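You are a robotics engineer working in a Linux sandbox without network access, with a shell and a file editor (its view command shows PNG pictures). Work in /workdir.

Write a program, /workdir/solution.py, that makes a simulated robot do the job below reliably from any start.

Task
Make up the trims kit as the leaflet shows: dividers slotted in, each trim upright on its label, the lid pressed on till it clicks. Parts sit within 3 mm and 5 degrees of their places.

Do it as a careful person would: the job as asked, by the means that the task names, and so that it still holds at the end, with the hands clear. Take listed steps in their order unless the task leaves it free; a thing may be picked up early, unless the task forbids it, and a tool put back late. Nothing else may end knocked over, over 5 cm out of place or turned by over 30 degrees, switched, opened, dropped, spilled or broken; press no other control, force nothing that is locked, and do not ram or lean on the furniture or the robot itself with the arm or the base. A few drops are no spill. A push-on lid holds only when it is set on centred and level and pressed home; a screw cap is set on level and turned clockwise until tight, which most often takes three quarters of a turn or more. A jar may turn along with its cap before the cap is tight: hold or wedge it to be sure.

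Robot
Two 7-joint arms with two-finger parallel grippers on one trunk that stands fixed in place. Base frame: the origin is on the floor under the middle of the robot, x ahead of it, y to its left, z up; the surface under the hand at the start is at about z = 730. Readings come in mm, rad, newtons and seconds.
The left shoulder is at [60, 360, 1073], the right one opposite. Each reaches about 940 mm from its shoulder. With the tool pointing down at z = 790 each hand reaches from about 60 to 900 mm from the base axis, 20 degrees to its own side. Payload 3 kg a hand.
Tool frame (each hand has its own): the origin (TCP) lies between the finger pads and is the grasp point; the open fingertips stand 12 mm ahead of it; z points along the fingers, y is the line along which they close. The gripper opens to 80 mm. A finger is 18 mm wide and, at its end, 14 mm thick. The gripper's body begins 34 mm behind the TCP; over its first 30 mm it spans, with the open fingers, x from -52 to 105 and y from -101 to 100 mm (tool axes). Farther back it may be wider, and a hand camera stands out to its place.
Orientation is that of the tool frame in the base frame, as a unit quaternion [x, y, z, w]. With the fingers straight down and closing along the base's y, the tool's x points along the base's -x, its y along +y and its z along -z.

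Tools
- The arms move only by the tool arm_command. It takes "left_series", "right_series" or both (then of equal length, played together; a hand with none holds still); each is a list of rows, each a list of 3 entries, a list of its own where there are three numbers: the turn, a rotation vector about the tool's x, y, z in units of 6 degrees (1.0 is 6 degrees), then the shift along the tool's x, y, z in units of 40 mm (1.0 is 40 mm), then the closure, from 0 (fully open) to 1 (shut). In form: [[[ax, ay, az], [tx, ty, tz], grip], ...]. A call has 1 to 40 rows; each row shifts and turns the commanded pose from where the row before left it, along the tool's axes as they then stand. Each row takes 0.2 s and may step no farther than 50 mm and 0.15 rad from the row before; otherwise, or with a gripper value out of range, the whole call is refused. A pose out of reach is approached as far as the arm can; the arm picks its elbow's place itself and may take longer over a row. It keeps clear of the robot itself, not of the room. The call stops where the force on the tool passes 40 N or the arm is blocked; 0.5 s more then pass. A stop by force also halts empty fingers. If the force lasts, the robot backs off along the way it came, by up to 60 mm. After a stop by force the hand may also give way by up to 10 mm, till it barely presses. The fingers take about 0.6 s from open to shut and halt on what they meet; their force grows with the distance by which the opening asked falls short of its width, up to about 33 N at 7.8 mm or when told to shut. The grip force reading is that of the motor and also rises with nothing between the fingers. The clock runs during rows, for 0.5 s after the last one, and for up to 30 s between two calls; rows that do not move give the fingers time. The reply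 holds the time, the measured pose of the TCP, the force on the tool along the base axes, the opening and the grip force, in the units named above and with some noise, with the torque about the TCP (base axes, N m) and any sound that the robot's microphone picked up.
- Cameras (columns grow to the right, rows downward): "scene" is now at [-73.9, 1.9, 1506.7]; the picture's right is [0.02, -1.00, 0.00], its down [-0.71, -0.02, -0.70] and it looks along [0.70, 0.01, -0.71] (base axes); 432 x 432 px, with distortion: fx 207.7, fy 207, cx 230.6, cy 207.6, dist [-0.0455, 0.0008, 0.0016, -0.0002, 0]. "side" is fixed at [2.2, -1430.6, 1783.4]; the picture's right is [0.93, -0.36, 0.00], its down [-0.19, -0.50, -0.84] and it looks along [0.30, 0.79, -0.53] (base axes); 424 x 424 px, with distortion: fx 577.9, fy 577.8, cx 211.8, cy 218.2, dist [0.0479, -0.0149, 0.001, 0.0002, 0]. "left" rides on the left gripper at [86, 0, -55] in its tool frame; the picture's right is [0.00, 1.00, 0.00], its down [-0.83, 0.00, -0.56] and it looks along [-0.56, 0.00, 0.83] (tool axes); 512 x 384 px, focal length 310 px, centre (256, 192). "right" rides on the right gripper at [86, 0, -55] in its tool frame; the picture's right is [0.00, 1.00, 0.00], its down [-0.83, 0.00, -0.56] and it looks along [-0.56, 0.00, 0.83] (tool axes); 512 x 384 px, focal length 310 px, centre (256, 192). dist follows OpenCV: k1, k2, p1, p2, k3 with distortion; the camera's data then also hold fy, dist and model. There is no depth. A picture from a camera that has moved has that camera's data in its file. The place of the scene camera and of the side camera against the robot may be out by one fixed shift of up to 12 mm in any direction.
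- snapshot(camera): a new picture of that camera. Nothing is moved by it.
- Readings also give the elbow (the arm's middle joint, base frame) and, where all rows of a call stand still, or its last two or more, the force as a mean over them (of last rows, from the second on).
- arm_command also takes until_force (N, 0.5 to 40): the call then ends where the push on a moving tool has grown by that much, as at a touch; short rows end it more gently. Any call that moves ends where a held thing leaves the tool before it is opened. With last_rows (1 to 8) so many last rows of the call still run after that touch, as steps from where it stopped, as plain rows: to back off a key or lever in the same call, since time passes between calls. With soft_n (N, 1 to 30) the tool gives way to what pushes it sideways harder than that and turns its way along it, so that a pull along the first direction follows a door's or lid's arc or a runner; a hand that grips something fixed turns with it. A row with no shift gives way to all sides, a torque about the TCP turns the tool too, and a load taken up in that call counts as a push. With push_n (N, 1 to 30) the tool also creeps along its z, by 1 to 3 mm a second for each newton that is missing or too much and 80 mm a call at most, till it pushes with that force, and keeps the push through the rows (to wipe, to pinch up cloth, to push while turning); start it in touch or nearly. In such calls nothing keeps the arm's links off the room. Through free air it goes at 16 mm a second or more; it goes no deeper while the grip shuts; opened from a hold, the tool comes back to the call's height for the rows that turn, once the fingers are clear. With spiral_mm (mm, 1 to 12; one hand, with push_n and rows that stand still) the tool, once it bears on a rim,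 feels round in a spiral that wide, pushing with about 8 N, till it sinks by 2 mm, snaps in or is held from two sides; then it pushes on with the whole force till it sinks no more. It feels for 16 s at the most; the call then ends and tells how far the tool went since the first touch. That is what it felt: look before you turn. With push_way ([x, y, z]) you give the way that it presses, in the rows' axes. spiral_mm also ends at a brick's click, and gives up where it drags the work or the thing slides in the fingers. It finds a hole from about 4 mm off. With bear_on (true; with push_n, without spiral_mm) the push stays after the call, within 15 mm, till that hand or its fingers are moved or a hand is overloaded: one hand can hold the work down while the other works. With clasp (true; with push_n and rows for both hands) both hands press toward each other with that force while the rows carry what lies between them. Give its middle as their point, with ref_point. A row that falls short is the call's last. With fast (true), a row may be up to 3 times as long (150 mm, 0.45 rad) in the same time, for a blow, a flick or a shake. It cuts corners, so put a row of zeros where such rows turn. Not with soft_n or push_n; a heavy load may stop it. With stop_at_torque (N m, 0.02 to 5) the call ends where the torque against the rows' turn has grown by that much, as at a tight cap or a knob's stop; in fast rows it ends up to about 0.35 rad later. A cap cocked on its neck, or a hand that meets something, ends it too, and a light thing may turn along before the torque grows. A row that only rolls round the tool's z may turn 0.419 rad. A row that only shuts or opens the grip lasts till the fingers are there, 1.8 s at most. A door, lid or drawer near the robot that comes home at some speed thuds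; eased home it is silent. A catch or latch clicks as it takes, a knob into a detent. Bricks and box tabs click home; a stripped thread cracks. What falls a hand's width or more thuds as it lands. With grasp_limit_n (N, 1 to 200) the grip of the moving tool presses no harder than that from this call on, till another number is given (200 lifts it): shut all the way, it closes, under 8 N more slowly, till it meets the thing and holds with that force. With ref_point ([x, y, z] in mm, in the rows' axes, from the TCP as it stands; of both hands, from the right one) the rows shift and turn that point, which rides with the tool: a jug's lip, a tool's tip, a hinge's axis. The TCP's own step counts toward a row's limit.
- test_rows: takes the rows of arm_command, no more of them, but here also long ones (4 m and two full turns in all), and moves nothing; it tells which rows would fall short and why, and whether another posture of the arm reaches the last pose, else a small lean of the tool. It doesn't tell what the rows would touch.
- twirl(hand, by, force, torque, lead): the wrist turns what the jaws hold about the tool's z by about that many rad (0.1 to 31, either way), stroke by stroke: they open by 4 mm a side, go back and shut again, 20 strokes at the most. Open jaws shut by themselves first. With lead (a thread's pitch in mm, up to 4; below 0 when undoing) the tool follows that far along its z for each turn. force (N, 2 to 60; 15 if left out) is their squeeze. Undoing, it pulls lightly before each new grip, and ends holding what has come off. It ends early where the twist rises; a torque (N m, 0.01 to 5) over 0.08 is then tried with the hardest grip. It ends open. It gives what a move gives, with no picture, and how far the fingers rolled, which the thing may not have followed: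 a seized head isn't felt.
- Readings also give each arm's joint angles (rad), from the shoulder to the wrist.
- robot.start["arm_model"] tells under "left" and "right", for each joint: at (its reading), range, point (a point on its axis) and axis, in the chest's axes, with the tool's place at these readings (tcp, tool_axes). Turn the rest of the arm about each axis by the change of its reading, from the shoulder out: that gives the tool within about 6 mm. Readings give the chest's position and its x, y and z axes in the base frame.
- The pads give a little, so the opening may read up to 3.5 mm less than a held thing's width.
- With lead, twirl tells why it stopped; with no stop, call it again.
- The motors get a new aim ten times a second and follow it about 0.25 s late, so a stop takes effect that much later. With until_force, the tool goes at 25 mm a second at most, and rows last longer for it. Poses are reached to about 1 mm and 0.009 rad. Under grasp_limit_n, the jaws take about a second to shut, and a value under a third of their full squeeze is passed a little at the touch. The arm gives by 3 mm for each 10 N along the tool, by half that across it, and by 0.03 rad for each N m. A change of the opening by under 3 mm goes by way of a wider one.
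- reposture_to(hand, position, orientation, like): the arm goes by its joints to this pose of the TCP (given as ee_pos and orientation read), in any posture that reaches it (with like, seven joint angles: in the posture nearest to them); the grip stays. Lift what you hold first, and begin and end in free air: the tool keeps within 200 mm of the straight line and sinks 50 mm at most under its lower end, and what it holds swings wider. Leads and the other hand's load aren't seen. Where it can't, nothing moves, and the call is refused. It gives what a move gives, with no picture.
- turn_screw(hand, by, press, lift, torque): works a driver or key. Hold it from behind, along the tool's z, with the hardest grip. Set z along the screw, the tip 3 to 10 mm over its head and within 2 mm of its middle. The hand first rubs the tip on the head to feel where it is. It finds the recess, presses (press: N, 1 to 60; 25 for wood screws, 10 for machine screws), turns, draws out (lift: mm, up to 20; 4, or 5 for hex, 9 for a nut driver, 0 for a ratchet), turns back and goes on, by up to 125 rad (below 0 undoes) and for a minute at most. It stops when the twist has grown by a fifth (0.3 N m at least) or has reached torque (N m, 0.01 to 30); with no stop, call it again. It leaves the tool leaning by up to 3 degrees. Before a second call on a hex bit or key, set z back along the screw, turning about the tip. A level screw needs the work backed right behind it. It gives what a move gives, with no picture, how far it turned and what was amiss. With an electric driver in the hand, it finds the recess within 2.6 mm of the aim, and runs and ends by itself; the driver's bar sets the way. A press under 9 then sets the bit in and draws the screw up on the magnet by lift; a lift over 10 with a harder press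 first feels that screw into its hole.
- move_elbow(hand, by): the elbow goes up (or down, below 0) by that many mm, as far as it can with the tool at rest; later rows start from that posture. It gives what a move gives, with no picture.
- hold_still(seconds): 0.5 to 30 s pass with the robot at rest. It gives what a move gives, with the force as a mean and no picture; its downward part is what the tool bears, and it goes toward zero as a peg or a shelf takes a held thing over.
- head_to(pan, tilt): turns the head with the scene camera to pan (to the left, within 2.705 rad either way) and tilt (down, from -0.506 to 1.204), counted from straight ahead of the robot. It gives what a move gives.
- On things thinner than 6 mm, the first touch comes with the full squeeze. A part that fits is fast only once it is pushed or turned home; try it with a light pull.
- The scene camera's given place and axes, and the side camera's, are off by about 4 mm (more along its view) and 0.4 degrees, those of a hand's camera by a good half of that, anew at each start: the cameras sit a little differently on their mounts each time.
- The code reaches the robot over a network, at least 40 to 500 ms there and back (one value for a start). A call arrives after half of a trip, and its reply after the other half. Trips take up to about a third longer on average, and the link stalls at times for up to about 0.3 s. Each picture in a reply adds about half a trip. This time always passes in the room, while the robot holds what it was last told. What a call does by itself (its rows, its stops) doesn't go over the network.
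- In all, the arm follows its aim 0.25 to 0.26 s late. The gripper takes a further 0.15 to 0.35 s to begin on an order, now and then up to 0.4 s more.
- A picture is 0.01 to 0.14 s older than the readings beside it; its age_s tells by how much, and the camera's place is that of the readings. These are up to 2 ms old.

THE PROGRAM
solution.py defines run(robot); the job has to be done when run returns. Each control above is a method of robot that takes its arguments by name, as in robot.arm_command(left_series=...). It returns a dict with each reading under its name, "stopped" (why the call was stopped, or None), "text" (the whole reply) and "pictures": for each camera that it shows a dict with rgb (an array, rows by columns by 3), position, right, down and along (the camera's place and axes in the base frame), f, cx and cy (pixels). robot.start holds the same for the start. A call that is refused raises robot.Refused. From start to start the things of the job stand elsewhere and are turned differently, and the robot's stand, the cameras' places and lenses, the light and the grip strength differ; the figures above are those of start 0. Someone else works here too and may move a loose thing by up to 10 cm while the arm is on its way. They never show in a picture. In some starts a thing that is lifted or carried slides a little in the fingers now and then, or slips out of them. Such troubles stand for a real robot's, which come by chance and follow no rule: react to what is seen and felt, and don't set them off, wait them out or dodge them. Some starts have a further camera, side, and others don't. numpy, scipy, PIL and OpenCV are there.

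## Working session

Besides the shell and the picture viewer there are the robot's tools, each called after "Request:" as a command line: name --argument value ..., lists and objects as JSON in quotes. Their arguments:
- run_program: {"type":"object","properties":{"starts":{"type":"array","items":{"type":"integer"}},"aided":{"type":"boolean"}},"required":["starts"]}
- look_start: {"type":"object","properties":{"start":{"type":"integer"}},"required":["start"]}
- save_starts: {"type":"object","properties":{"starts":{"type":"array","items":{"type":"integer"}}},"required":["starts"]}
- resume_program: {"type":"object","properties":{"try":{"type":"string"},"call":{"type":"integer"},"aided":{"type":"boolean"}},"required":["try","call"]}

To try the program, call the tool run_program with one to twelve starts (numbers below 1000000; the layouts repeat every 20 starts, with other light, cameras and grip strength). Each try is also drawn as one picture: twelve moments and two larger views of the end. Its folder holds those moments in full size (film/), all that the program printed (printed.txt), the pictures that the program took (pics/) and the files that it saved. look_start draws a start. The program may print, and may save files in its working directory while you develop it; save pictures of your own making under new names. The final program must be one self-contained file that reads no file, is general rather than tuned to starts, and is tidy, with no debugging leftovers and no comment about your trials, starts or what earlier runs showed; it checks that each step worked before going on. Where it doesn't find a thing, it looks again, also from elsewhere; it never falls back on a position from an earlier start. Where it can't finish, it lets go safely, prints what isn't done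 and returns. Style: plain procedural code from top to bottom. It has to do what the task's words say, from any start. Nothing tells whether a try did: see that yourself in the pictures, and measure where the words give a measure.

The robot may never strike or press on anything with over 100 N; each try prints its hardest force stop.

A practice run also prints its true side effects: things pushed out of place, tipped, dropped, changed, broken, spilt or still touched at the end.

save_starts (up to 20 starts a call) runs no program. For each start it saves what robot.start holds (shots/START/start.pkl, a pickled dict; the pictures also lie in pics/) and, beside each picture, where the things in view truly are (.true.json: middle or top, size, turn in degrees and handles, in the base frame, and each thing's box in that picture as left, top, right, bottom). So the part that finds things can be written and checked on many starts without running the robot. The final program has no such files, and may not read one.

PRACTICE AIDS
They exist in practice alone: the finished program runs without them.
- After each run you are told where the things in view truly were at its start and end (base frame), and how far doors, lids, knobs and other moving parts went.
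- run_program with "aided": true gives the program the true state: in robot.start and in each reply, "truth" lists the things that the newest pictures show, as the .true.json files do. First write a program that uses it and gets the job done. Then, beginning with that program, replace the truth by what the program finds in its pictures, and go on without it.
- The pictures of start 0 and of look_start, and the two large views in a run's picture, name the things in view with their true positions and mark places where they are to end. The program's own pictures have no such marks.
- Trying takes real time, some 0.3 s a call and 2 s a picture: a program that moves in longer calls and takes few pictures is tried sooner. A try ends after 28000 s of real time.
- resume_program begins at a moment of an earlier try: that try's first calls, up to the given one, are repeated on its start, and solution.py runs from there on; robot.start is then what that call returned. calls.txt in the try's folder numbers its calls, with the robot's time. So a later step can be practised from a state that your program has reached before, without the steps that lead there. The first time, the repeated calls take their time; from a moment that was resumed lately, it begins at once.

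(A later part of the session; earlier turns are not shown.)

```bash
cd /workdir && cat src/6_job.py
```

```text
# ---------------------------------------------------------------- the case

def case_in_reach(job, offset, spare):
    """Whether, with the case shifted so, some hand reaches every cell, and the hand by the rack every slot."""
    def reaches(hand, x, y, spare):
        p = in_case(job, x, y, DIVIDER_TOP) + offset
        return within_reach(hand, p, attitude(easy_yaw(hand, p)), spare)

    return (all(reaches(nearest_hand(job.lid), x, y, spare) for x in SLOTS for y in (-15, 15))
            and all(any(reaches(hand, x, y, spare) for hand in HANDS) for x in CELL_X for y in (-CELL_Y, CELL_Y)))


def rim_grasps(job, case):
    places = [(x, y, 0) for x in (-91, -30, 30, 91) for y in (-67.5, 67.5)] + [(x, y, 90) for x in (-123.5, 123.5) for y in (-33, 33)]
    return [option(in_case(job, x, y, RIM + TIP - 5.5), case.R @ turned(Z, yaw + half_turn) @ DOWN, 18.0, np.hypot(x, y) / 8)
            for x, y, yaw in places for half_turn in (0, 180)]


def slide_case(job, clear_of=None):
    """Slide the case by its rim, the shortest free way, to where all of it is in reach and it is well clear of that thing."""
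    case = job.case
    plan = hover_over(job, case, rim_grasps)
    skirt = case.p + block(-125, 125, -69, 69, -22, -10, 10) @ case.R.T
    others = standing_about(job, case)
    allowed = [min(8.0, distance_to(other, skirt).min() - 0.5) for other in others]
    offsets = sorted((np.array([x, y, 0.0]) for x in range(-200, 101, 10) for y in range(-200, 201, 10)), key=np.linalg.norm)
    for offset in offsets if plan else ():
        swept = skirt + np.linspace(0, 1, 15)[:, None, None] * offset
        if (case_in_reach(job, offset, 18) and within_reach(plan.hand, plan.p + offset, plan.R)
                and (not clear_of or distance_to(case, clear_of.p - offset) > distance_to(case, clear_of.p) + 35)
                and all(distance_to(other, swept).min() > least for other, least in zip(others, allowed))):
            break
    else:
        raise Mishap("there is no free way to slide the case")
    if glide(job, plan.hand, plan.p, plan.R, 5.0, until_force=4):
        set_gap(job, plan.hand, 0)
        if gap_of(job, plan.hand) > 1.5:
            shift(job, plan.hand, offset, 5.0, until_force=9)
            case.p = case.p + (tool(job, plan.hand)[0] - plan.p) * (1, 1, 0)
    set_gap(job, plan.hand, plan.gap)
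    shift(job, plan.hand, HOVER * Z)
    if not recognise(job, case, [look(job, plan.hand)]):
        find_again(job, plan.hand, case)
    if not case_in_reach(job, np.zeros(3), 4):
        raise Mishap("the case did not come along")


def pick_up(job, thing, grasps):
    """Take the thing, having first slid the case if that is partly out of reach or stands in the hand's way."""
    if job.busy and elbow_swing(job, job.busy) > 1.4:
        park(job, job.busy)
    if not case_in_reach(job, np.zeros(3), 4):
        slide_case(job)
    for second_look in (False, True):
        plan = hover_over(job, thing, grasps)
        if plan:
            return grasp(job, thing, plan)
        if second_look and distance_to(job.case, thing.p) < 130:
            slide_case(job, thing)
        thing.lost = True
    raise Mishap(f"no hand can get at the {thing.name}")


# ---------------------------------------------------------------- the dividers

def divider_grasps(job, divider):
    """From above; a short one a little off its middle, so that the fingers miss the long one that it crosses."""
    turns = [divider.R @ turned(Z, half_turn) @ DOWN for half_turn in (0, 180)]
    hands = [hand for hand in HANDS if within_reach(hand, job.case.p, attitude(easy_yaw(hand, job.case.p)))]
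    along = 13.5 if divider.slot[1] else 0
    return [option(divider.p + 15 * Z + along * R[:, 0], R, gap, 18 - gap, hands) for R in turns for gap in (17.0, 11.0)]


def enter_case(job, p, R):
    """Dip the divider's nearer end into the case, slide it up to its wall and level it; then both ends are in.

    If it meets something, how far it has pushed the case tells how it sits off in the fingers."""
    load, hand = job.load, job.load.hand
    half_length, slot = load.thing.half[0], (load.thing.slot[0], 0, RIM)
    along = R @ load.R[:, 0]
    along *= np.sign(along @ (shoulder(hand) - p))
    level = p + (RIM - 8 - CASE_FLOOR) * Z
    pivot = np.r_[(level + R @ load.p + half_length * along)[:2], RIM]
    tip = rotation(np.cross(Z, along) * 11 / half_length)
    dipped, push, play_in_slot = pivot + tip @ (level - pivot), 0.4 + half_length / 60, 1.1

    def gets_to(place, turn, force):
        return any(glide(job, hand, place, turn, 3.0, until_force=force) for _ in range(2))

    glide(job, hand, dipped - 5 * along + 20 * Z, tip @ R)
    near_end_in = gets_to(dipped - 5 * along, tip @ R, 3)
    if (near_end_in and gets_to(dipped + (push + play_in_slot) * along, tip @ R, 12)
            and gets_to(level + (push - 0.3) * along, R, 3)):
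        return p + push * along
    shift(job, hand, 30 * Z, 8.0)
    before = in_case(job, *slot)
    recognise(job, job.case, [look(job, hand)])
    pushed = (in_case(job, *slot) - before) @ along
    off = 5 if not near_end_in else min(pushed - push, 8) if pushed > 0.8 else -4
    load.p = load.p + off * along @ R
    raise Mishap(f"the {load.thing.name} caught on the case")


def slot_divider(job, divider):
    """Lower the divider into its slot by feel. One that sticks part way is pressed down, since it would lift the case."""
    x, yaw = divider.slot
    if not job.load:
        pick_up(job, divider, divider_grasps)
    hand = job.load.hand
    p, R = hover_over_case(job, lambda: poses_to_set(job, x, 0, CASE_FLOOR + 20, yaw))
    p = enter_case(job, p, R)
    glide(job, hand, p - 6 * Z, R, 5.0, until_force=9)
    if tool(job, hand)[0][2] > p[2] + 12:
        feel_for_seat(job)
    proud = tool(job, hand)[0][2] - p[2]
    let_go(job, 12)
    divider.p, divider.home = in_case(job, x, 0, CASE_FLOOR + 20), True
    job.case.shape = case_shape([one.slot for one in job.dividers if one.home])
    if abs(proud) > 1.5:
        press_divider(job, hand, divider)
    return True


def press_divider(job, hand, divider):
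    """Press a divider down near both ends and feel whether its top is then at the right height."""
    x, yaw = divider.slot
    for _ in range(3):
        if not recognise(job, job.case, [look(job, hand)]):
            find_again(job, hand, job.case)
        heights = [fingertips_onto(job, hand, in_case(job, x + along * (yaw == 0), along * (yaw != 0), DIVIDER_TOP), 16, (yaw + 90, yaw - 90))
                   for along in (0.65 * divider.half[0], -0.65 * divider.half[0])]
        shift(job, hand, 45 * Z)
        if np.abs(np.array(heights) - DIVIDER_TOP).max() < 1.5:
            return
    job.faults.append(f"the {divider.name} is not right down in its slot")


# ---------------------------------------------------------------- the trims

# The fingers fit a cell only at this angle to its sides, and only down to this height round the widest trims.
CELL_ANGLE = 39.5
LOWEST_TIP = CASE_FLOOR + 28.5


def cell_of(job, trim, z):
    return in_case(job, CELL_X[trim.cell[0]], CELL_Y * trim.cell[1], z)


def cell_turns(job):
    return [job.case.R @ turned(Z, yaw + half_turn) @ DOWN for yaw in (CELL_ANGLE, -CELL_ANGLE) for half_turn in (0, 180)]


def lowest_tip(trim):
    return LOWEST_TIP - (17 - trim.half[0]) * 0.7


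def hands_for_cell(job, trim):
    return [hand for hand in HANDS if any(within_reach(hand, cell_of(job, trim, DIVIDER_TOP), R) for R in cell_turns(job))]


def endwise_grasps(trim):
    """Grasps by the two ends, for a trim that lies alongside something."""
    heading = np.degrees(np.arctan2(trim.R[1, 2], trim.R[0, 2]))
    turns = [turned(Z, heading + quarter) @ DOWN @ turned(Y, slant) for quarter in (90, -90) for slant in range(-45, 46, 15)]
    return [option(trim.p - back * R[:, 2], R, 2 * trim.half[2] + spare, 300 + 0.4 * tilt_of(-R) + back - spare, endwise=True)
            for R in turns for back in (0, 4, 8, 12) for spare in (16, 9)]


def trim_grasps(job, trim):
    """Grasps by the top that can go straight into the cell, and deeper or slanted ones for a stop on the way."""
    radius, _, top = trim.half
    upright = tilt_of(trim.R) < 1
    placers = hands_for_cell(job, trim)
    lap = max(6.5, CASE_FLOOR + 2 * top - lowest_tip(trim))
    axis = trim.R[:, 2]
    level = turned(Z, 0 if upright else np.degrees(np.arctan2(axis[1], axis[0]))) @ turned(Y, tilt_of(trim.R))
    options = []
    for other_end in (False, True) if trim.two_ended and tilt_of(trim.R) > 60 else (False,):
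        frame = level @ turned(X, 180 * other_end)
        for spin in turned(Z, np.arange(0, 360, 15.0)):
            for slant in (0, 10, -10, 20, -20, 30, -30, 38, -38, 45, -45, 60, -60, 75, -75, 90, -90, 105, -105, 120, -120):
                R = frame @ spin @ DOWN @ turned(Y, -slant)
                if R[2, 2] > -0.6 or abs(R[2, 1]) > (0.4 if tilt_of(trim.R) < 60 else 0.1):
                    continue
                cost = 100 + 100 * (abs(slant) > 45) + 0.4 * tilt_of(-R) + 0.4 * abs(slant) + 40 * abs(R[2, 1])
                for gap, cramp in ((2 * radius + 18, 0), (2 * radius + 9, 14)):
                    options += [option(trim.p + (top - 11) * frame[:, 2] - back * R[:, 2], R, gap, cost + cramp + back ** 2 / 5,
                                       other_end=other_end) for back in range(0, 17 if upright and abs(slant) < 40 else 9, 4)]
                    if upright and slant == 0:
                        options.append(option(trim.p + (top - lap + TIP) * Z, R, gap, cramp, placers, direct=True))
    return options + (endwise_grasps(trim) if tilt_of(trim.R) > 75 else [])


def free_spots(job, trim):
    """Bare places on the table within easy reach of a hand that can fill the trim's cell."""
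    spots = np.array([(x, y, TABLE + 10) for x in range(370, 700, 30) for y in range(-390, 421, 30)])
    room = np.min([distance_to(other, spots) for other in standing_about(job)], axis=0)
    easy = np.any([np.linalg.norm((spots - shoulder(hand))[:, :2], axis=1) < 680 for hand in hands_for_cell(job, trim)], axis=0)
    cost = 0.1 * np.linalg.norm(spots - job.case.p, axis=1) + 0.03 * np.linalg.norm(spots - tool(job, job.load.hand)[0], axis=1) - room.clip(0, 90)
    ranked = [(spots[i], cost[i]) for i in np.argsort(cost) if easy[i] and room[i] > 35]
    return [(spot, cost) for spot, cost in ranked[:70] if min(wood_share(job.survey, spot, radius) for radius in (15, 45)) > 0.75]


def ways_to_set_down(job, trim, spots):
    """Tool poses that stand the held trim on a spot, or else lay it with its top toward the robot."""
    load = job.load
    slant = 90 if load.plan.endwise else np.degrees(np.arctan2(-load.R[0, 2], -load.R[2, 2]))
    options = []
    for tilt, extra in ((0, 0), (4, 8), (8, 16), (12, 28), (16, 45), (90, 150)):
        pitch = slant - np.sign(slant) * tilt
        for yaw in range(0, 360, 30) if abs(pitch) < 52 and (tilt <= abs(slant) or tilt == 90) else ():
            R = turned(Z, yaw) @ DOWN @ turned(Y, -pitch)
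            axis = R @ load.R[:, 2]
            height = TABLE + abs(axis[2]) * trim.half[2] + np.hypot(*axis[:2]) * trim.half[0]
            facing = 40 * axis[0] if tilt == 90 else 25 * -R[0, 2]
            options += [option(np.r_[spot[:2], height] - R @ load.p, R, load.width + 20, cost + extra + facing, spot=spot)
                        for spot, cost in spots]
    return options


def set_down(job, trim):
    """Put the held trim on a free spot, upright if the grasp allows, so that it can be taken up afresh."""
    hand = job.load.hand
    shift(job, hand, 40 * Z)
    feel_load(job, photograph(job, hand))
    spots = free_spots(job, trim)
    for _ in range(4):
        plan = best_plan(job, ways_to_set_down(job, trim, [one for one in spots if within_reach(
            hand, one[0], attitude(easy_yaw(hand, one[0])), 30)][:12]), [hand])
        if not plan:
            break
        travel(job, hand, plan.p + 60 * Z, plan.R)
        view = photograph(job, hand)
        feel_load(job, view)
        if wood_share([prepare(job, view)], plan.spot, 28) > 0.7:
            glide(job, hand, plan.p + 12 * Z, plan.R)
            glide(job, hand, plan.p - 5 * Z, plan.R, 2.5, until_force=2.5)
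            return let_go(job, plan.gap)
        spots = [one for one in spots if np.linalg.norm(one[0] - plan.spot) > 70]
    put_back(job)
    raise Mishap(f"there is no room to set the {trim.name} down")


def lower_into_cell(job, trim):
    """Stand the held trim on its label; False, with the trim still held, if it sits too badly in the fingers."""
    load, hand = job.load, job.load.hand
    p, R = hover_over_case(job, lambda: [(cell_of(job, trim, DIVIDER_TOP), R) for R in cell_turns(job)])
    foot = R @ (load.p - trim.half[2] * load.R[:, 2])
    height = max(CASE_FLOOR + 0.7 - foot[2], lowest_tip(trim) + TIP)
    if tilt_of(R @ load.R) > 7 or np.linalg.norm(foot[:2]) > 4 or height + foot[2] > CASE_FLOOR + 11:
        return False
    leeway = 1.0 + 0.7 * (17 - trim.half[0])
    p = np.r_[p[:2] - foot[:2] * min(1.0, leeway / np.linalg.norm(foot[:2])), height]
    steer(job, hand, np.r_[p[:2], max(height, RIM + TIP) + 4], R, until_force=3)
    steer(job, hand, p, R, until_force=3)
    if tool(job, hand)[0][2] + foot[2] > CASE_FLOOR + 12:
        shift(job, hand, 45 * Z, 8.0)
        raise Mishap(f"the {trim.name} met something on the way into its cell")
    let_go(job, max(gap_of(job, hand) + 3.3, 2 * trim.half[0] + 1.2 + leeway))
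    trim.home = True
    return True


def off_label(job, trim, views):
    """How far the trim stands from the middle of its label, or None if it isn't seen upright in its cell."""
    middle = cell_of(job, trim, CASE_FLOOR + trim.half[2])
    fit = max((polish(views, trim.in_cell, (middle, np.eye(3)), (loose, loose, 0, 0, 0, 0)) for loose in (1.5, 6)),
              key=lambda one: one.merit)
    return fit.p - middle if fit.edges > 0.3 and fit.tones > 0.15 else None


def centre_on_label(job, trim):
    """Check the trim from above and, while it is off the middle of its label, slide it with a fingertip."""
    off = np.zeros(3)
    for wrist in (0, 0, 90, -90, 45, -45):
        placers = hands_for_cell(job, trim) or [nearest_hand(job.case)]
        hand = job.busy if job.busy in placers else placers[0]
        if off is not None and np.linalg.norm(tool(job, hand)[0] - cell_of(job, trim, RIM + 45)) < 30:
            views = [look(job, hand)]
        else:
            views = look_at(job, hand, cell_of(job, trim, DIVIDER_TOP), 170, wrist)
        if not recognise(job, job.case, views):
            find_again(job, hand, job.case)
            views = []
        off = off_label(job, trim, views)
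        if off is not None and np.linalg.norm(off) < 1.7:
            return True
        if off is not None:
            fingertips_onto(job, hand, cell_of(job, trim, CASE_FLOOR + 2 * trim.half[2]) + off, 2)
            p, R = tool(job, hand)
            play(job, {hand: [(p, R)] * 3 + line(hand, (p, R), (p - off, R), 0.6) + [(p - off, R)] * 2}, push_n=2.5)
            shift(job, hand, (RIM + 45 - p[2]) * Z, 8.0)
    return False


def place_trim(job, trim):
    """One move with the trim: into its cell if it can go straight there, else to a better place."""
    if not trim.home:
        if not job.load:
            pick_up(job, trim, trim_grasps)
        if not (job.load.plan.direct and lower_into_cell(job, trim)):
            set_down(job, trim)
            return False
    centre_on_label(job, trim)
    return True


def check_trims(job, case):
    """Look over the filled case, and closely at any trim that seems to be off its label."""
    hand = nearest_hand(case)
    views = look_at(job, hand, case.p, 230, slant=10)
    if not recognise(job, case, views):
        find_again(job, hand, case)
        return False
    offs = [off_label(job, trim, views) for trim in job.trims]
    for trim, off in zip(job.trims, offs):
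        if (off is None or np.linalg.norm(off) > 2) and not centre_on_label(job, trim):
            job.faults.append(f"the {trim.name} does not stand squarely on its label")
    return True


# ---------------------------------------------------------------- the lid

def lid_grasps(job, lid):
    """Across the handle, leaning no more than the reach calls for."""
    options = []
    for half_turn in (0, 180):
        for pitch in range(-28, 29, 4):
            for roll in range(-18, 19, 3):
                R = lid.R @ turned(Z, half_turn) @ DOWN @ turned(Y, pitch) @ turned(X, roll)
                rise = 11.5 + 9 * abs(np.sin(np.radians(pitch))) + 28 * abs(np.sin(np.radians(roll)))
                options.append(option(lid.p + rise * lid.R[:, 2], R, 32.0, 2 * abs(pitch) + 5 * abs(roll)))
    return options


def press_lid_on(job, lid):
    """Set the lid on the rim, feel for its seat if it stays high, and press it till it clicks."""
    if not job.load:
        pick_up(job, lid, lid_grasps)
    hand = job.load.hand
    p, R = hover_over_case(job, lambda: poses_to_set(job, 0, 0, RIM - 6 + lid.half[2], 0))
    job.clicked = False
    if steer(job, hand, p + 13 * Z, R, until_force=6):
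        glide(job, hand, p - 8 * Z, R, 2.0, until_force=6)
    if not job.clicked and tool(job, hand)[0][2] > p[2] + 2.2:
        feel_for_seat(job)
    for force in (28, 34):
        if not job.clicked:
            shift(job, hand, -16 * Z, 1.3, until_force=max(1.0, force - job.reply[hand + "_force"][2]))
    if not job.clicked:
        raise Mishap("the lid does not click on")
    let_go(job, 40)
    lid.home = True
    return True


# ---------------------------------------------------------------- the whole job

def new_job(robot):
    job = SimpleNamespace(robot=robot, reply=robot.start, grip=dict.fromkeys(HANDS, 0.0), load=None, busy=None, wood={},
                          mount={hand: np.zeros(6) for hand in HANDS}, survey=[], faults=[], clicked=False)
    job.case = new_thing("case", (125, 69, 26), case_shape([]), [(0, 26)], supports=(TABLE,), seeds=2000)
    job.leaflet, job.lid = leaflet_thing(), lid_thing()
    job.dividers = [divider_thing("long divider", 121, SLOTS, (0, 0))] + [divider_thing("short divider", 65, (), (x, 90)) for x in SLOTS]
    job.trims = [trim_thing(name, make, colour, (column, row)) for name, make, colour, column, row in KIT]
    small = sorted(job.trims + [trim_thing(*spare, None) for spare in SPARES], key=lambda trim: -np.hypot(*TONES[trim.colour][2:]))
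    job.boards = [board_thing(), board_thing()]
    job.things = [job.case, job.leaflet, job.lid, *job.dividers, *job.boards, *small]
    return job


def persist(job, step, thing):
    """Repeat a step until it says that it is done; False after too many mishaps, with the hand empty."""
    mishaps = 0
    for _ in range(16):
        try:
            if step(job, thing):
                return True
        except (Mishap, job.robot.Refused) as mishap:
            print(f"{mishap}; trying again")
            mishaps += 1
            if mishaps == 6:
                break
    if job.load:
        put_back(job)
    return False


def withdraw(job):
    """Let go of any load and take the hand well clear of the kit."""
    for _ in range(3):
        try:
            if job.load:
                put_back(job)
            if job.busy:
                park(job, job.busy)
        except (Mishap, job.robot.Refused) as mishap:
            print(f"While taking the hand clear: {mishap}")


def run(robot):
    job = new_job(robot)
    try:
        take_stock(job)
        if all(persist(job, slot_divider, divider) for divider in job.dividers):
            left_over = [trim for trim in job.trims if not persist(job, place_trim, trim)]
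            if all([persist(job, place_trim, trim) for trim in left_over]):
                persist(job, check_trims, job.case)
                persist(job, press_lid_on, job.lid)
    except (Mishap, robot.Refused) as mishap:
        print(f"Stopping: {mishap}")
    withdraw(job)
    job.faults += [f"the {thing.name} is not in place" for thing in job.dividers + job.trims + [job.lid] if not thing.home]
    print("Not done: " + "; ".join(job.faults) if job.faults else "The kit is made up and the lid has clicked on.")
```

```bash
cd /workdir && cat src/z_dev.py dev/harness.py dev/e.py dev/digest.py dev/regress.py dev/sub.py dev/x2.py dev/lidfit.py dev/stock.py; ls runs | tail -50
```

```text
# ================= development hooks
import pickle, time, os
np.set_printoptions(suppress=True, precision=1, linewidth=200)
_LIMIT = 1500; _T0 = time.time()
_D = SimpleNamespace(n=0, job=None, truth={}, depth=0, f=open('log.txt', 'w', buffering=1))
def _log(*a): print('%5.0f' % (_D.job.reply['t'] if _D.job else 0), ' ' * _D.depth, *a, file=_D.f)
def _true(name, p, R=None):
    key = {'case': 'trims case', 'lid': 'trims case lid', 'board': 'trims kit parts board'}.get(name, name)
    c = [t for t in _D.truth.get('now', []) if (key == t['name'] or (name != 'case' and key in t['name']))]
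    if not c or p is None: return ''
    t = min(c, key=lambda t: np.linalg.norm(p - t['centre']))
    if R is not None: return 'TRUE %s tilt %s' % (R.T @ (t['centre'] - p), t['tilt'])
    return 'ERR %s tilt %s yaw %s' % (p - t['centre'], t['tilt'], t['yaw'])
def _wrap(name, after=None, before=None):
    fn = globals()[name]
    def w(*a, **k):
        if before: before(*a, **k)
        _D.depth += bool(before)
        try: r = fn(*a, **k)
        finally: _D.depth -= bool(before)
        if after: after(r, *a, **k)
        return r
    globals()[name] = w
def _yaw(R): return np.degrees(np.arctan2(R[1, 0], R[0, 0]))
def _newjob(job, robot):
    _D.job = job
    class Spy:
        start = robot.start; Refused = robot.Refused
        def __getattr__(self, n):
            def call(**k):
                r = getattr(robot, n)(**k)
                if r.get('t', 0) > _LIMIT: raise RuntimeError('dev time limit')
                if n == 'snapshot': _D.truth['now'] = r.get('truth') or []; _D.truth.setdefault('all', []).extend(_D.truth['now'])
                if n == 'reposture_to': _log('REPOSTURE', k['hand'], r[k['hand'] + '_joint angles'], r['stopped'])
                if n == 'test_rows' and 'fall short' in r['text']: _log('TEST', r['text'][:200])
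                if n == 'arm_command':
                    x = [l for l in r['text'].split('\n') if not l.startswith(('left_', 'right_', 'chest', 'head', 't:')) and 'joints allow' not in l and 'stops so far' not in l and 'by as much as was asked' not in l]
                    if x: _log('REPLY', x)
                    if r['stopped']: h = 'left' if 'left_series' in k else 'right'; _log('stop', h, r[h + '_ee_pos'], r[h + '_force'], 'gap', r[h + '_finger_gap'])
                return r
            return call
    job.robot = Spy()
_wrap('new_job', _newjob)
def _photo(v, job, hand):
    _D.n += 1; v.n = _D.n
    L = job.load
    pickle.dump(dict(jpg=cv2.imencode('.png', v.rgb)[1], hand=hand, focal=v.focal, tool=v.tool, gap=v.gap, truth=_D.truth['now'], mount=job.mount, wood=dict(job.wood),
        load=L and (L.hand, L.thing.name, L.p, L.R), things=[(t.name, t.p, t.R, t.home) for t in job.things]), open('v%03d.pkl' % _D.n, 'wb'))
_wrap('photograph', _photo)
_F = {}
def _conv(r, job, views, thing, fit, *a): _F.setdefault(id(thing), []).append((-fit.quality, 'e%.2f t%.2f s%.2f%s' % (fit.edges, fit.tones, fit.share, '' if r else ' x')))
_wrap('convincing', _conv)
def _rec(r, job, thing, views):
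    if len(views) > 1: _D.truth['now'] = _D.truth['all'][:400]
    _log('see', thing.name, [v.n for v in views][:2], r, thing.p, '' if thing.p is None else 'tilt %.0f yaw %.1f' % (tilt_of(thing.R), _yaw(thing.R)), [x[1] for x in sorted(_F.pop(id(thing), []))[:2]], _true(thing.name, thing.p))
_wrap('recognise', _rec)
_wrap('calibrate', lambda r, job: _log('mount', {h: np.round(m, 2).tolist() for h, m in job.mount.items()}, job.case.p))
_wrap('best_plan', lambda r, job, o, *a, **k: _log('plan', len(o), r and (r.hand, r.p, 'lean %.0f gap %.0f cost %.0f' % (tilt_of(-r.R), r.gap, r.cost), getattr(r, 'direct', ''))))
def _pitch(R): return np.degrees(np.arctan2(-R[0, 2], -R[2, 2]))
_wrap('grasp', lambda r, job, t, g: _log('held', t.name, 'ENDWISE' * g.endwise, gap_of(job, g.hand), job.load.p, 'pitch %.1f' % _pitch(job.load.R)))
_P = []
_wrap('polish', lambda r, *a, **k: (_P.append(r), _P.__delitem__(slice(0, -3))))
def _feel0(job, v): _D.was = job.load.p, job.load.R
def _feel(r, job, v):
    L = job.load; p, R = v.tool; tr = _true(L.thing.name, p + R @ _D.was[0], R)
    if not L.thing.shape.turned: return _log('inhand', v.n, tr)
    f = max(_P, key=lambda one: one.merit + 0.08 * (one is _P[0]))
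    _log('inhand', v.n, _D.was[0], 'pitch %.1f' % _pitch(_D.was[1]), 'SEEN', R.T @ (f.p - p) - _D.was[0], '%.1f m%.2f' % (_pitch(R.T @ f.R) - _pitch(_D.was[1]), f.merit), 'TAKEN' * (L.p is not _D.was[0]), 'gap', v.gap, tr)
_wrap('feel_load', _feel, _feel0)
_wrap('travel', lambda r, job, hand, p, R: (elbow_swing(job, hand) > 1.0 or np.linalg.norm(tool(job, hand)[0] - p) > 4) and _log('JOINTS', hand, job.reply[hand + '_joint angles'], 'short', tool(job, hand)[0] - p))
_wrap('let_go', None, lambda job, gap: _log('let go', tool(job, job.load.hand)[0], 'gap %.1f -> %.1f' % (gap_of(job, job.load.hand), gap)))
_wrap('off_label', lambda r, job, t, views: _log('off', t.name, [v.n for v in views], r, _true(t.name, cell_of(job, t, CASE_FLOOR + t.half[2]) + (0 if r is None else r))))
_wrap('fingertips_onto', lambda r, job, hand, top, *f: _log('fingertips', top, '%.1f' % r))
for _n in ('slot_divider', 'place_trim', 'press_lid_on', 'find_again', 'set_down', 'put_back', 'check_trims', 'slide_case', 'feel_for_seat'):
    _wrap(_n, None, (lambda n: lambda job, *a: _log(n.upper(), *[getattr(x, 'name', x) for x in a], 'cpu %.0f wall %.0f' % (time.process_time(), time.time() - _T0)))(_n))
_print = print
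def print(*a, **k):
    if 'file' not in k: _log('PRINT', *a)
    _print(*a, **k)
def _result(r, job):
    T = job.robot.snapshot(camera='scene').get('truth') or []
    c = [t for t in T if t['name'] == 'trims case']
    if not c: return _log('RESULT no truth')
    cp = np.array(c[0]['centre']); out = []
    yaw = _yaw(job.case.R); yaw += np.clip((c[0]['yaw'] - yaw + 90) % 180 - 90 - np.clip((c[0]['yaw'] - yaw + 90) % 180 - 90, -0.5, 0.5), -90, 90)
    Rc = turned(Z, yaw)
    want = [(d.name, (d.slot[0], 0, 0)) for d in job.dividers] + [(t.name, (CELL_X[t.cell[0]], CELL_Y * t.cell[1], t.half[2] - 20)) for t in job.trims] + [('case lid', (0, 0, 33))]
    for name, w in want:
        e = min(((np.linalg.norm((t['centre'] - cp) @ Rc - w), t['tilt']) for t in T if name in t['name']), default=(99, 99))
        out.append((round(float(e[0]), 1), e[1], name))
    _log('RESULT', 'OK' if all(e < 3 and t < 5 for e, t, _ in out) else 'BAD', sorted(out)[::-1][:3], 'tilt', max(o[1] for o in out))
_wrap('withdraw', _result)


# ================= resume harness
def _view(job, run, n):
    d = pickle.load(open(f'/workdir/runs/{run}/v{n:03d}.pkl', 'rb'))
    rgb = cv2.imdecode(d['jpg'], 1)
    return prepare(job, aim_view(job, SimpleNamespace(hand=d['hand'], rgb=rgb, focal=d['focal'], centre=(np.array(rgb.shape[1::-1]) - 1) / 2, tool=d['tool'], gap=d['gap'], n=n)))
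def _rebuild(robot, run, n, busy=None):
    job = new_job(robot)
    d = pickle.load(open(f'/workdir/runs/{run}/v{n:03d}.pkl', 'rb'))
    job.mount, job.wood = d['mount'], d['wood']
    job.survey = [_view(job, run, k) for k in range(1, 13)]
    for t, (name, p, R, home) in zip(job.things, d['things']): t.p, t.R, t.home = p, R, home
    job.case.shape = case_shape([one.slot for one in job.dividers if one.home])
    job.busy = busy or d['hand']
    for h in HANDS: job.grip[h] = float(np.clip(1 - gap_of(job, h) / 80, 0, 1))
    if d['load']:
        h, name, p, R = d['load'][:4]
        t = [t for t in job.things if t.name == name and not t.home][0]
        job.grip[h] = 1.0
        Rt = t.R @ R.T
        job.load = SimpleNamespace(hand=h, thing=t, p=p, R=R, width=t.width, plan=option(t.p - Rt @ p, Rt, t.width + 16, hand=h, direct=True))
    return job
def _state(job, hand, *names):
    v = photograph(job, hand)
    for name in names:
        key = {'case': 'trims case', 'lid': 'trims case lid'}.get(name, name)
        for t in _D.truth['now']:
            if key == t['name'] or (name != 'case' and key in t['name']): _log('STATE', v.n, name, t['centre'], 'tilt', t['tilt'], 'yaw', t['yaw'])
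    return v
def _drop(job):
    L, job.load = job.load, None
    set_gap(job, L.hand, 70)
    here = tool(job, L.hand)[0]
    shift(job, L.hand, 30 * Z)
    set_gap(job, L.hand, 0)
    L.thing.p, L.thing.lost = np.r_[here[:2] + (20, -25), TABLE + L.thing.half[2]], True
"""Offline helpers on the real program's code."""
import sys, pickle, glob, importlib.util, numpy as np, cv2
from types import SimpleNamespace
src = ''.join(open(f).read() for f in sorted(glob.glob('/workdir/src/[1-9]_*.py')))
exec(src, globals())
np.set_printoptions(suppress=True, precision=1, linewidth=200)
def load(run, n, hide_load=True):
    d = pickle.load(open(f'/workdir/runs/{run}/v{n:03d}.pkl', 'rb'))
    job = new_job(SimpleNamespace(start={}))
    job.mount, job.wood = d['mount'], d['wood']
    if not job.wood or n <= 18:
        last = pickle.load(open(sorted(glob.glob(f'/workdir/runs/{run}/v*.pkl'))[-1], 'rb'))
        job.mount, job.wood = last['mount'], last['wood']
    for t, (name, p, R, home) in zip(job.things, d['things']): t.p, t.R, t.home = p, R, home
    job.case.shape = case_shape([one.slot for one in job.dividers if one.home])
    if d['load']:
        h, name, p, R = d['load'][:4]
        cands = [t for t in job.things if t.name == name and not t.home]
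        job.load = SimpleNamespace(hand=h, thing=cands[0], p=p, R=R)
    rgb = cv2.imdecode(d['jpg'], 1)
    v = aim_view(job, SimpleNamespace(hand=d['hand'], rgb=rgb, focal=d['focal'], centre=(np.array(rgb.shape[1::-1]) - 1) / 2, tool=d['tool'], gap=d['gap'], n=n, truth=d['truth']))
    return job, prepare(job, v, None if hide_load or not job.load else job.load.thing)
def thing(job, name): return next(t for t in job.things if t.name == name)
def truth(v, name):
    key = {'case': 'trims case', 'lid': 'trims case lid'}.get(name, name)
    return [t for t in v.truth if key == t['name'] or (name != 'case' and key in t['name'])]
def draw(v, items, scale=2, crop=None):
    im = cv2.resize(v.rgb, None, fx=scale, fy=scale, interpolation=cv2.INTER_CUBIC)
    for shape, p, R, col in items:
        if shape.turned:
            e = R.T @ (v.eye - p); R = R @ rotation(Z * np.arctan2(e[1], e[0]))
        e = R.T @ (v.eye - p); n = shape.count
        face = np.maximum(*(((e - shape.points[:n]) * f[:n]).sum(1) for f in shape.faces)) > 0
        for u in pixels(v, p + shape.points[:n][face] @ R.T):
            cv2.circle(im, tuple(int(x) for x in np.clip((u + 0.5) * scale - 0.5, -999, 9999).round()), 1, col, -1)
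    if crop is not None: x0, y0, x1, y1 = (int(c * scale) for c in crop); im = im[max(y0,0):y1, max(x0,0):x1]
    return im
def sheet(ims, cols=2, out='/workdir/v/m1.png'):
    h = max(i.shape[0] for i in ims); w = max(i.shape[1] for i in ims)
    rows = (len(ims) + cols - 1) // cols
    S = np.zeros((rows * h, cols * w, 3), np.uint8)
    for k, i in enumerate(ims): S[k // cols * h:k // cols * h + i.shape[0], k % cols * w:k % cols * w + i.shape[1]] = i
    cv2.imwrite(out, S[..., ::-1])
if __name__ == '__main__':
    run = sys.argv[1]; ns = [int(a) for a in sys.argv[2:]]
    ims = []
    for n in ns:
        d = pickle.load(open(f'/workdir/runs/{run}/v{n:03d}.pkl', 'rb')); im = cv2.imdecode(d['jpg'], 1).copy()
        if len(ns) <= 2: im = cv2.resize(im, None, fx=1.5, fy=1.5, interpolation=cv2.INTER_CUBIC)
        cv2.putText(im, str(n), (4, 16), 0, 0.6, (255, 255, 0), 2); ims.append(im)
    sheet(ims, 2 if len(ims) <= 4 else 3)
import sys,re,glob,numpy as np
for d in sorted(glob.glob('/workdir/runs/%s_*'%sys.argv[1]),key=lambda s:int(s.split('start')[1])):
    try: L=open(d+'/log.txt').read().split('\n')
    except: continue
    print('==',d.split('/')[-1], 'set_downs',sum('SET_DOWN' in l for l in L),'drags',sum('fingertips' in l for l in L),'finds',sum('FIND_AGAIN' in l for l in L), [l for l in L if 'cpu' in l][-1].split('cpu')[1])
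    shown=0
    for l in L:
        nums=lambda key:np.array([float(x) for x in re.search(key+r' \[([^\]]*)\]',l).group(1).split()])
        show=any(k in l for k in('RESULT','PRINT','since the first','TAKEN','False [','TEST','PUT_BACK')) and 'kit is made' not in l and 'heard: snap' not in l
        if ' see ' in l and 'ERR' in l and 'leaflet' not in l and 'board' not in l: show|=np.linalg.norm(nums('ERR'))>(6 if '[1, 2]' in l else 2)
        if 'inhand' in l and 'TRUE' in l: show|=np.linalg.norm(nums('TRUE'))>3.0
        if ' off ' in l: show|='None' in l or np.linalg.norm(nums('ERR')[:2])>1.3
        shown+=show
        if show and (shown<14 or 'RESULT' in l): print(re.sub(r' +',' ',l)[:int(sys.argv[2]) if len(sys.argv)>2 else 170])
import sys,re,glob,os; sys.path.insert(0,'/workdir/dev')
from e import *
from multiprocessing import Pool
def one(a):
    run,n,name=a
    job,v=load(run,n)
    c=[t for t in job.things if t.name==name and not t.home] or [thing(job,name)]
    t=min(c,key=lambda t:np.linalg.norm(t.p-v.tool[0]) if t.p is not None else 0)
    v=prepare(job,v,t if name!='case' and t.p is not None else None)
    ok=recognise(job,t,[v]); tr=truth(v,name)
    if not ok or not tr: return run,n,name,None
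    return run,n,name,min((t.p-x['centre'] for x in tr),key=np.linalg.norm)
if __name__=='__main__':
    names=sys.argv[1].split(','); todo=[]
    for r in sys.argv[2:]:
      for d in sorted(glob.glob('/workdir/runs/%s*'%r)):
        for l in open(d+'/log.txt'):
            m=re.search(r' see (.*) \[(\d+)\] ',l)
            if m and any(k in m.group(1) for k in names): todo.append((os.path.basename(d),int(m.group(2)),m.group(1)))
    R=Pool(2).map(one,todo)
    E=np.array([np.linalg.norm(r[3]) for r in R if r[3] is not None]); print(len(R),'median',np.median(E),'p95',np.percentile(E,95))
    for r in R:
        if r[3] is None or np.linalg.norm(r[3])>2: print(*r)
def sub(f, a, b, n=1):
    import glob
    f = glob.glob('/workdir/src/%s*' % f)[0]
    s = open(f).read(); assert s.count(a) >= 1, (f, a); assert n == 0 or s.count(a) == n, (f, a, s.count(a)); open(f, 'w').write(s.replace(a, b))
def between(f, a, b, new):
    import glob
    f = glob.glob('/workdir/src/%s*' % f)[0]
    s = open(f).read(); i = s.index(a); j = s.index(b, i + 1) if b else len(s); open(f, 'w').write(s[:i] + new + s[j:])
def run(robot):
    job = _rebuild(robot, '014_start4', 19)
    lid = job.lid
    pick_up(job, lid, lid_grasps)
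    hand = job.load.hand
    hover_over_case(job, lambda: poses_to_set(job, 0, 0, RIM + 8, 0))
    def aim(x, y, turn, z=RIM - 6 + 14):
        R0 = tool(job, hand)[1]
        return min(poses_to_set(job, x, y, z, turn), key=lambda pose: degrees_between(pose[1], R0))
    for x, y, turn in ((3, 0, 0), (0, 3, 0), (0, 0, 1.2), (-4, 2, 0.6), (2.5, -2.5, -0.8)):
        p, R = aim(0, 0, 0)
        glide(job, hand, p + 18 * Z, R)
        recognise(job, job.case, [look(job, hand)])
        p, R = aim(x, y, turn)
        steer(job, hand, p + 9 * Z, R, until_force=6)
        shift(job, hand, -14 * Z, 2.0, until_force=6)
        _log('TRY', x, y, turn, 'proud', round(tool(job, hand)[0][2] - p[2], 1))
        _state(job, hand, 'lid', 'case')
        job.reply = job.robot.arm_command(**{hand + '_series': [[[0, 0, 0], [0, 0, 0], 1.0]] * 2}, push_n=9, spiral_mm=6)
        _log('after spiral proud', round(tool(job, hand)[0][2] - p[2], 1), 'moved', (tool(job, hand)[0] - p) @ job.case.R)
        _state(job, hand, 'lid', 'case')
        if 'snap' in job.reply['text']: break
        shift(job, hand, 15 * Z, 3.0)
import sys, re, glob, time
sys.argv, args = sys.argv[:1], sys.argv[1:]
exec(open('/workdir/dev/e.py').read().split("if __name__")[0])
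from multiprocessing import Pool
def one(a):
    run, n = a
    job, v = load(run, n); lid = job.lid
    v = prepare(job, v, lid)
    t = truth(v, 'lid')
    if not t: return None
    t = t[0]; t0 = time.process_time()
    if lid.p[2] == TABLE + 14 and n > 19 and abs(v.gap) < 3: lid.lost = True
    ok = recognise(job, lid, [v])
    return '%s %d %s err %s tilt %.0f/%d dyaw %.1f  %.1fs' % (run, n, ok, lid.p - t['centre'], tilt_of(lid.R), t['tilt'], (np.degrees(np.arctan2(lid.R[1, 0], lid.R[0, 0])) - t['yaw'] + 90) % 180 - 90, time.process_time() - t0)
jobs = []
for pre in args:
    for d in sorted(glob.glob('/workdir/runs/%s_*' % pre)):
        for l in open(d + '/log.txt'):
            m = re.search(r'see lid \[(\d+)\]', l)
            if m and int(m.group(1)) > 12: jobs.append((d.split('/')[-1], int(m.group(1))))
with Pool(2) as p:
    for r in p.map(one, jobs): print(r)
"""take_stock's recognition, offline on a run's survey."""
import sys; sys.path.insert(0,'/workdir/dev')
from e import *
import e, time, resource
def stock(run, verbose=True):
    views=[load(run,n)[1] for n in range(1,13)]
    job=new_job(SimpleNamespace(start={})); job.survey=views
    T=[t for v in views for t in v.truth]; out=[]
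    for t in job.things:
        t0=time.process_time(); ok=recognise(job,t,views)
        key={'case':'trims case','lid':'trims case lid','board':'trims kit parts board'}.get(t.name,t.name)
        c=[a for a in T if key==a['name'] or (t.name!='case' and key in a['name'])]
        if not ok: out.append(f'{t.name} MISSING'); continue
        if not c or t.name=='leaflet': continue
        a=min(c,key=lambda a:np.linalg.norm(t.p-a['centre'])); err=t.p-a['centre']
        if t.name=='board': err[2]=0
        dt=abs(tilt_of(t.R)-a['tilt'])
        if verbose or np.linalg.norm(err)>2 or dt>4: out.append(f"{t.name} {err} tilt {tilt_of(t.R):.0f}/{a['tilt']} {time.process_time()-t0:.1f}s")
    return out
if __name__=='__main__':
    for run in sys.argv[1:]:
        t0=time.process_time(); print(run, stock(run, len(sys.argv)==2), 'cpu %.0f'%(time.process_time()-t0), resource.getrusage(0).ru_maxrss//1024,'MB', flush=True)
011_start2
011_start3
011_start5
011_start6
011_start7
011_start8
011_start9
012_start0
012_start1
012_start2
012_start5
012_start6
012_start7
012_start8
012_start9
013_start2
014_start10
014_start11
014_start12
014_start13
014_start14
014_start15
014_start3
014_start4
015_start10
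016_start11
017_start4
018_start10
019_start10
020_start10
021_start4
022_start16
022_start17
022_start18
022_start19
022_start30
022_start32
022_start34
022_start53
023_start32
024_start32
025_start32
026_start40
026_start41
026_start42
026_start43
026_start44
026_start45
026_start46
026_start47
```

```bash
cd /workdir && python3 dev/digest.py 026 200 | head -120; grep -n -i "lid" runs/026_start43/log.txt | cut -c1-220; sed -n '/PRESS_LID_ON/,$p' runs/026_start43/log.txt | cut -c1-250
```

```text
== 026_start40 set_downs 0 drags 6 finds 0  141 wall 1098
 156 inhand 24 TRUE [-0.1 -0.2 6. ] tilt 5
 215 inhand 27 TRUE [ 0.3 -0. 3.4] tilt 3
 360 PRINT the fingers did not close on the blue spool; trying again
 554 off press stud tin [48] None ERR [-0.8 -0.1 0. ] tilt 0 yaw -24.0
 557 off press stud tin [49] [2.2 0.2 0. ] ERR [ 1.4 -0.1 0. ] tilt 0 yaw -24.0
 685 off press stud tin [60] [-6. 13.2 0. ] ERR [-5.5 13.4 0. ] tilt 0 yaw -23.0
 731 RESULT OK [(1.4, 0, 'press stud tin'), (1.3, 0, 'size label roll'), (1.0, 0, 'blue spool')] tilt 0
== 026_start41 set_downs 2 drags 6 finds 11  171 wall 1756
 132 PRINT the long divider caught on the case; trying again
 147 PRINT the long divider caught on the case; trying again
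 212 inhand 27 TRUE [0.9 0.6 2.9] tilt 3
 314 inhand 32 TRUE [ 0.7 -0.5 4.2] tilt 3
 326 PRINT the short divider caught on the case; trying again
 328 inhand 34 TRUE [-3. 0.3 4.1] tilt 3
 489 PRINT the blue spool slipped out of the fingers; trying again
 490 PRINT stopped in row 1 (right hand): the held thing left the tool; the commanded pose is now the measured one; trying again
 493 see blue spool [44] False [660.9 -12.8 749. ] tilt 0 yaw -66.4 ['e0.25 t0.13 s0.65 x'] ERR [-44.1 66.2 -6. ] tilt 0 yaw -115.0
 498 see blue spool [45] False [660.9 -12.8 749. ] tilt 0 yaw -66.4 ['e0.58 t0.31 s0.29 x', 'e0.57 t0.30 s0.30 x'] ERR [-44.1 66.2 -6. ] tilt 0 yaw -115.0
 506 see blue spool [46] False [660.9 -12.8 749. ] tilt 0 yaw -66.4 ['e0.22 t0.14 s0.65 x', 'e0.52 t0.04 s0.58 x'] ERR [-44.1 66.2 -6. ] tilt 0 yaw -115.0
 537 see blue spool [47, 48] False [660.9 -12.8 749. ] tilt 0 yaw -66.4 ['e0.33 t0.12 s1.45 x', 'e0.52 t0.06 s0.63 x'] ERR [ 205.9 -301.8 0. ] tilt 0 yaw -62.0
 537 PRINT the blue spool is nowhere to be seen; trying again
 1312 RESULT BAD [(334.1, 0, 'case lid'), (2.3, 180, 'red spool'), (1.5, 0, 'orange button pot')] tilt 180
== 026_start42 set_downs 3 drags 18 finds 77  180 wall 1939
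 75 see long divider [1, 2] True [ 608.6 -566.3 758. ] tilt 0 yaw -89.9 ['e0.52 t0.74 s0.97', 'e0.41 t0.61 s1.51'] ERR [ 0.6 -61.3 0. ] tilt 0 yaw -90.0
 112 see long divider [19] True [ 608.2 -565.3 758. ] tilt 0 yaw -90.0 ['e0.69 t0.60 s0.50'] ERR [ 0.2 -60.3 0. ] tilt 0 yaw -90.0
 129 inhand 20 TRUE [-60.6 -0.7 -0.2] tilt 0
 142 REPLY ['the right tool went since the first touch: [-5.3, 2.3, -0.6]']
 267 PRINT the short divider caught on the case; trying again
 282 REPLY ['the right tool went since the first touch: [-1.4, -3.9, -39.1]', 'stopped in row 2 (right hand): it sank and bears again, or is held from two sides; the commanded pose is now the measured
 329 inhand 29 TRUE [2.1 0.2 6.9] tilt 5
 341 REPLY ['the right tool went since the first touch: [4.4, 3.8, -6.0]']
 457 REPLY ['the right tool went since the first touch: [-5.9, -1.5, -2.0]']
 506 see case [36] False [ 684.4 -196.5 756. ] tilt 0 yaw 20.7 ['e0.35 t0.26 s0.44 x', 'e0.35 t0.26 s0.44 x'] ERR [10.4 3.5 0. ] tilt 0 yaw 21.0
 539 see case [38] False [ 674.2 -200. 756. ] tilt 0 yaw 21.2 ['e0.28 t0.30 s0.37 x', 'e0.23 t0.23 s0.44 x'] ERR [9.2 4. 0. ] tilt 0 yaw 22.0
 631 PRINT the needle tube slipped out of the fingers; trying again
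 637 TEST right hand would fall short: row 4, 5, 6, 7 (row 4: the arm would meet the robot's body; short by 8.0 mm and 0.105 rad; no clear posture reaches the last pose from here; it does with the too
== 026_start43 set_downs 4 drags 1 finds 0  140 wall 1189
 709 off elastic roll [67] [ 12.8 -11.6 0. ] ERR [ 13.1 -11.2 0. ] tilt 0 yaw -75.0
 731 inhand 70 TRUE [-0.4 -0.1 6.6] tilt 0
 736 REPLY ['the right tool went since the first touch: [-3.0, 8.4, -0.5]']
 764 RESULT BAD [(5.8, 0, 'elastic roll'), (4.8, 0, 'needle tube'), (4.2, 0, 'white spool')] tilt 0
== 026_start44 set_downs 2 drags 1 finds 0  126 wall 1055
 265 inhand 28 [ 0. -0. 18.8] pitch 0.1 SEEN [0. 0. 3.3] -1.2 m1.22 TAKEN gap 22.5 TRUE [-0.9 -0.7 3.7] tilt 0
 662 off needle tube [58] None ERR [0.6 0.8 0.5] tilt 0 yaw -59.0
 701 RESULT OK [(1.7, 0, 'needle tube'), (1.4, 0, 'white spool'), (1.4, 0, 'size label roll')] tilt 0
== 026_start45 set_downs 5 drags 2 finds 9  165 wall 1533
 346 PRINT the blue spool slipped out of the fingers; trying again
 428 inhand 38 [ 0.7 0. 20.9] pitch -0.1 SEEN [ 0.8 -0. 2.4] 0.7 m1.16 gap 26.6 TRUE [-0.3 -0.3 3.2] tilt 0
 631 inhand 53 [-3.2 -0. 10.4] pitch -20.1 SEEN [ 2.9 0.1 -0.8] 8.3 m1.01 TAKEN gap 32.9 TRUE [ 1.4 0. -0.4] tilt 19
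 780 PRINT the elastic roll slipped out of the fingers; trying again
 783 see elastic roll [65] True [799.2 -82.4 745.9] tilt 72 yaw 43.0 ['e0.57 t0.25 s0.70', 'e0.35 t0.27 s0.69 x'] ERR [104.2 24.6 -7.1] tilt 90 yaw -91.0
 789 see elastic roll [66] False [799.2 -82.4 745.9] tilt 72 yaw 43.0 ['e0.22 t0.36 s0.62 x', 'e0.12 t0.28 s0.68 x'] ERR [104.2 24.6 -7.1] tilt 90 yaw -91.0
 792 see elastic roll [67] False [799.2 -82.4 745.9] tilt 72 yaw 43.0 [] ERR [104.2 24.6 -7.1] tilt 90 yaw -91.0
 797 see elastic roll [68] True [720.5 436.4 745. ] tilt 0 yaw 2.0 ['e0.62 t0.55 s0.53', 'e0.61 t0.47 s0.18'] ERR [ 25.5 543.4 -8. ] tilt 90 yaw -91.0
 809 see elastic roll [69] False [720.5 436.4 745. ] tilt 0 yaw 2.0 ['e0.19 t0.03 s0.68 x', 'e0.11 t0.03 s0.68 x'] ERR [ 25.5 543.4 -8. ] tilt 90 yaw -91.0
 813 see elastic roll [70] False [720.5 436.4 745. ] tilt 0 yaw 2.0 [] ERR [ 25.5 543.4 -8. ] tilt 90 yaw -91.0
 818 see elastic roll [71] False [720.5 436.4 745. ] tilt 0 yaw 2.0 [] ERR [ 25.5 543.4 -8. ] tilt 90 yaw -91.0
 825 see elastic roll [72] False [720.5 436.4 745. ] tilt 0 yaw 2.0 [] ERR [ 25.5 543.4 -8. ] tilt 90 yaw -91.0
 857 see elastic roll [73, 74] False [720.5 436.4 745. ] tilt 0 yaw 2.0 ['e0.19 t0.34 s0.98 x'] ERR [-129.5 646.4 0. ] tilt 0 yaw -42.0
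 1106 RESULT BAD [(321.8, 0, 'case lid'), (15.4, 90, 'elastic roll'), (1.6, 0, 'needle tube')] tilt 90
== 026_start46 set_downs 2 drags 1 finds 0  119 wall 969
 614 off press stud tin [58] [-0.3 0.3 0. ] ERR [1.3 0.6 0. ] tilt 0 yaw 146.0
 653 RESULT OK [(1.5, 0, 'blue spool'), (1.4, 0, 'white spool'), (1.3, 0, 'red spool')] tilt 1
== 026_start47 set_downs 1 drags 0 finds 1  125 wall 1103
 803 RESULT BAD [(1.7, 0, 'elastic roll'), (1.6, 0, 'press stud tin'), (1.6, 0, 'blue spool')] tilt 180
5:   58  see lid [1, 2] True [ 800.7 -354.9  752. ] tilt 0 yaw 89.9 ['e0.65 t0.80 s2.10', 'e0.65 t0.80 s2.10'] ERR [-0.3  0.1  0. ] tilt 0 yaw -90.0
23:   58   SLIDE_CASE cpu 60 wall 248
207:  712  PRESS_LID_ON lid cpu 139 wall 1155
209:  716   see lid [69] True [ 801.3 -355.   752. ] tilt 0 yaw 90.2 ['e0.58 t0.79 s0.39', 'e0.58 t0.79 s0.39'] ERR [0.3 0.  0. ] tilt 0 yaw -90.0
211:  726   held lid  15.7 [-0.1  0.  11.8] pitch 0.2
221:  764  PRINT The kit is made up and the lid has clicked on.
  712  PRESS_LID_ON lid cpu 139 wall 1155
  712   plan 390 ('right', array([ 800.7, -354.9,  763.5]), 'lean 0 gap 32 cost 0', False)
  716   see lid [69] True [ 801.3 -355.   752. ] tilt 0 yaw 90.2 ['e0.58 t0.79 s0.39', 'e0.58 t0.79 s0.39'] ERR [0.3 0.  0. ] tilt 0 yaw -90.0
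  716   plan 390 ('right', array([ 801.3, -355. ,  763.5]), 'lean 0 gap 32 cost 0', False)
  726   held lid  15.7 [-0.1  0.  11.8] pitch 0.2
  731   inhand 70 TRUE [-0.4 -0.1  6.6] tilt 0
  731   see case [70] True [ 681.3 -112.4  756. ] tilt 0 yaw -173.6 ['e0.63 t0.35 s0.39'] ERR [ 0.3 -0.4  0. ] tilt 0 yaw -174.0
  734   stop right [680.8, -112.6, 808.8] [-0.1, -0.6, 0.7] gap 15.6
  736   FEEL_FOR_SEAT cpu 140 wall 1189
  736    REPLY ['the right tool went since the first touch: [-3.0, 8.4, -0.5]']
  753   REPLY ['heard: snap']
  753   stop right [677.9, -104.4, 807.1] [-2.8, -2.0, 1.9] gap 15.6
  756   let go [ 677.9 -104.4  807.1] gap 15.6 -> 40.0
  764  RESULT BAD [(5.8, 0, 'elastic roll'), (4.8, 0, 'needle tube'), (4.2, 0, 'white spool')] tilt 0
  764  PRINT The kit is made up and the lid has clicked on.
```

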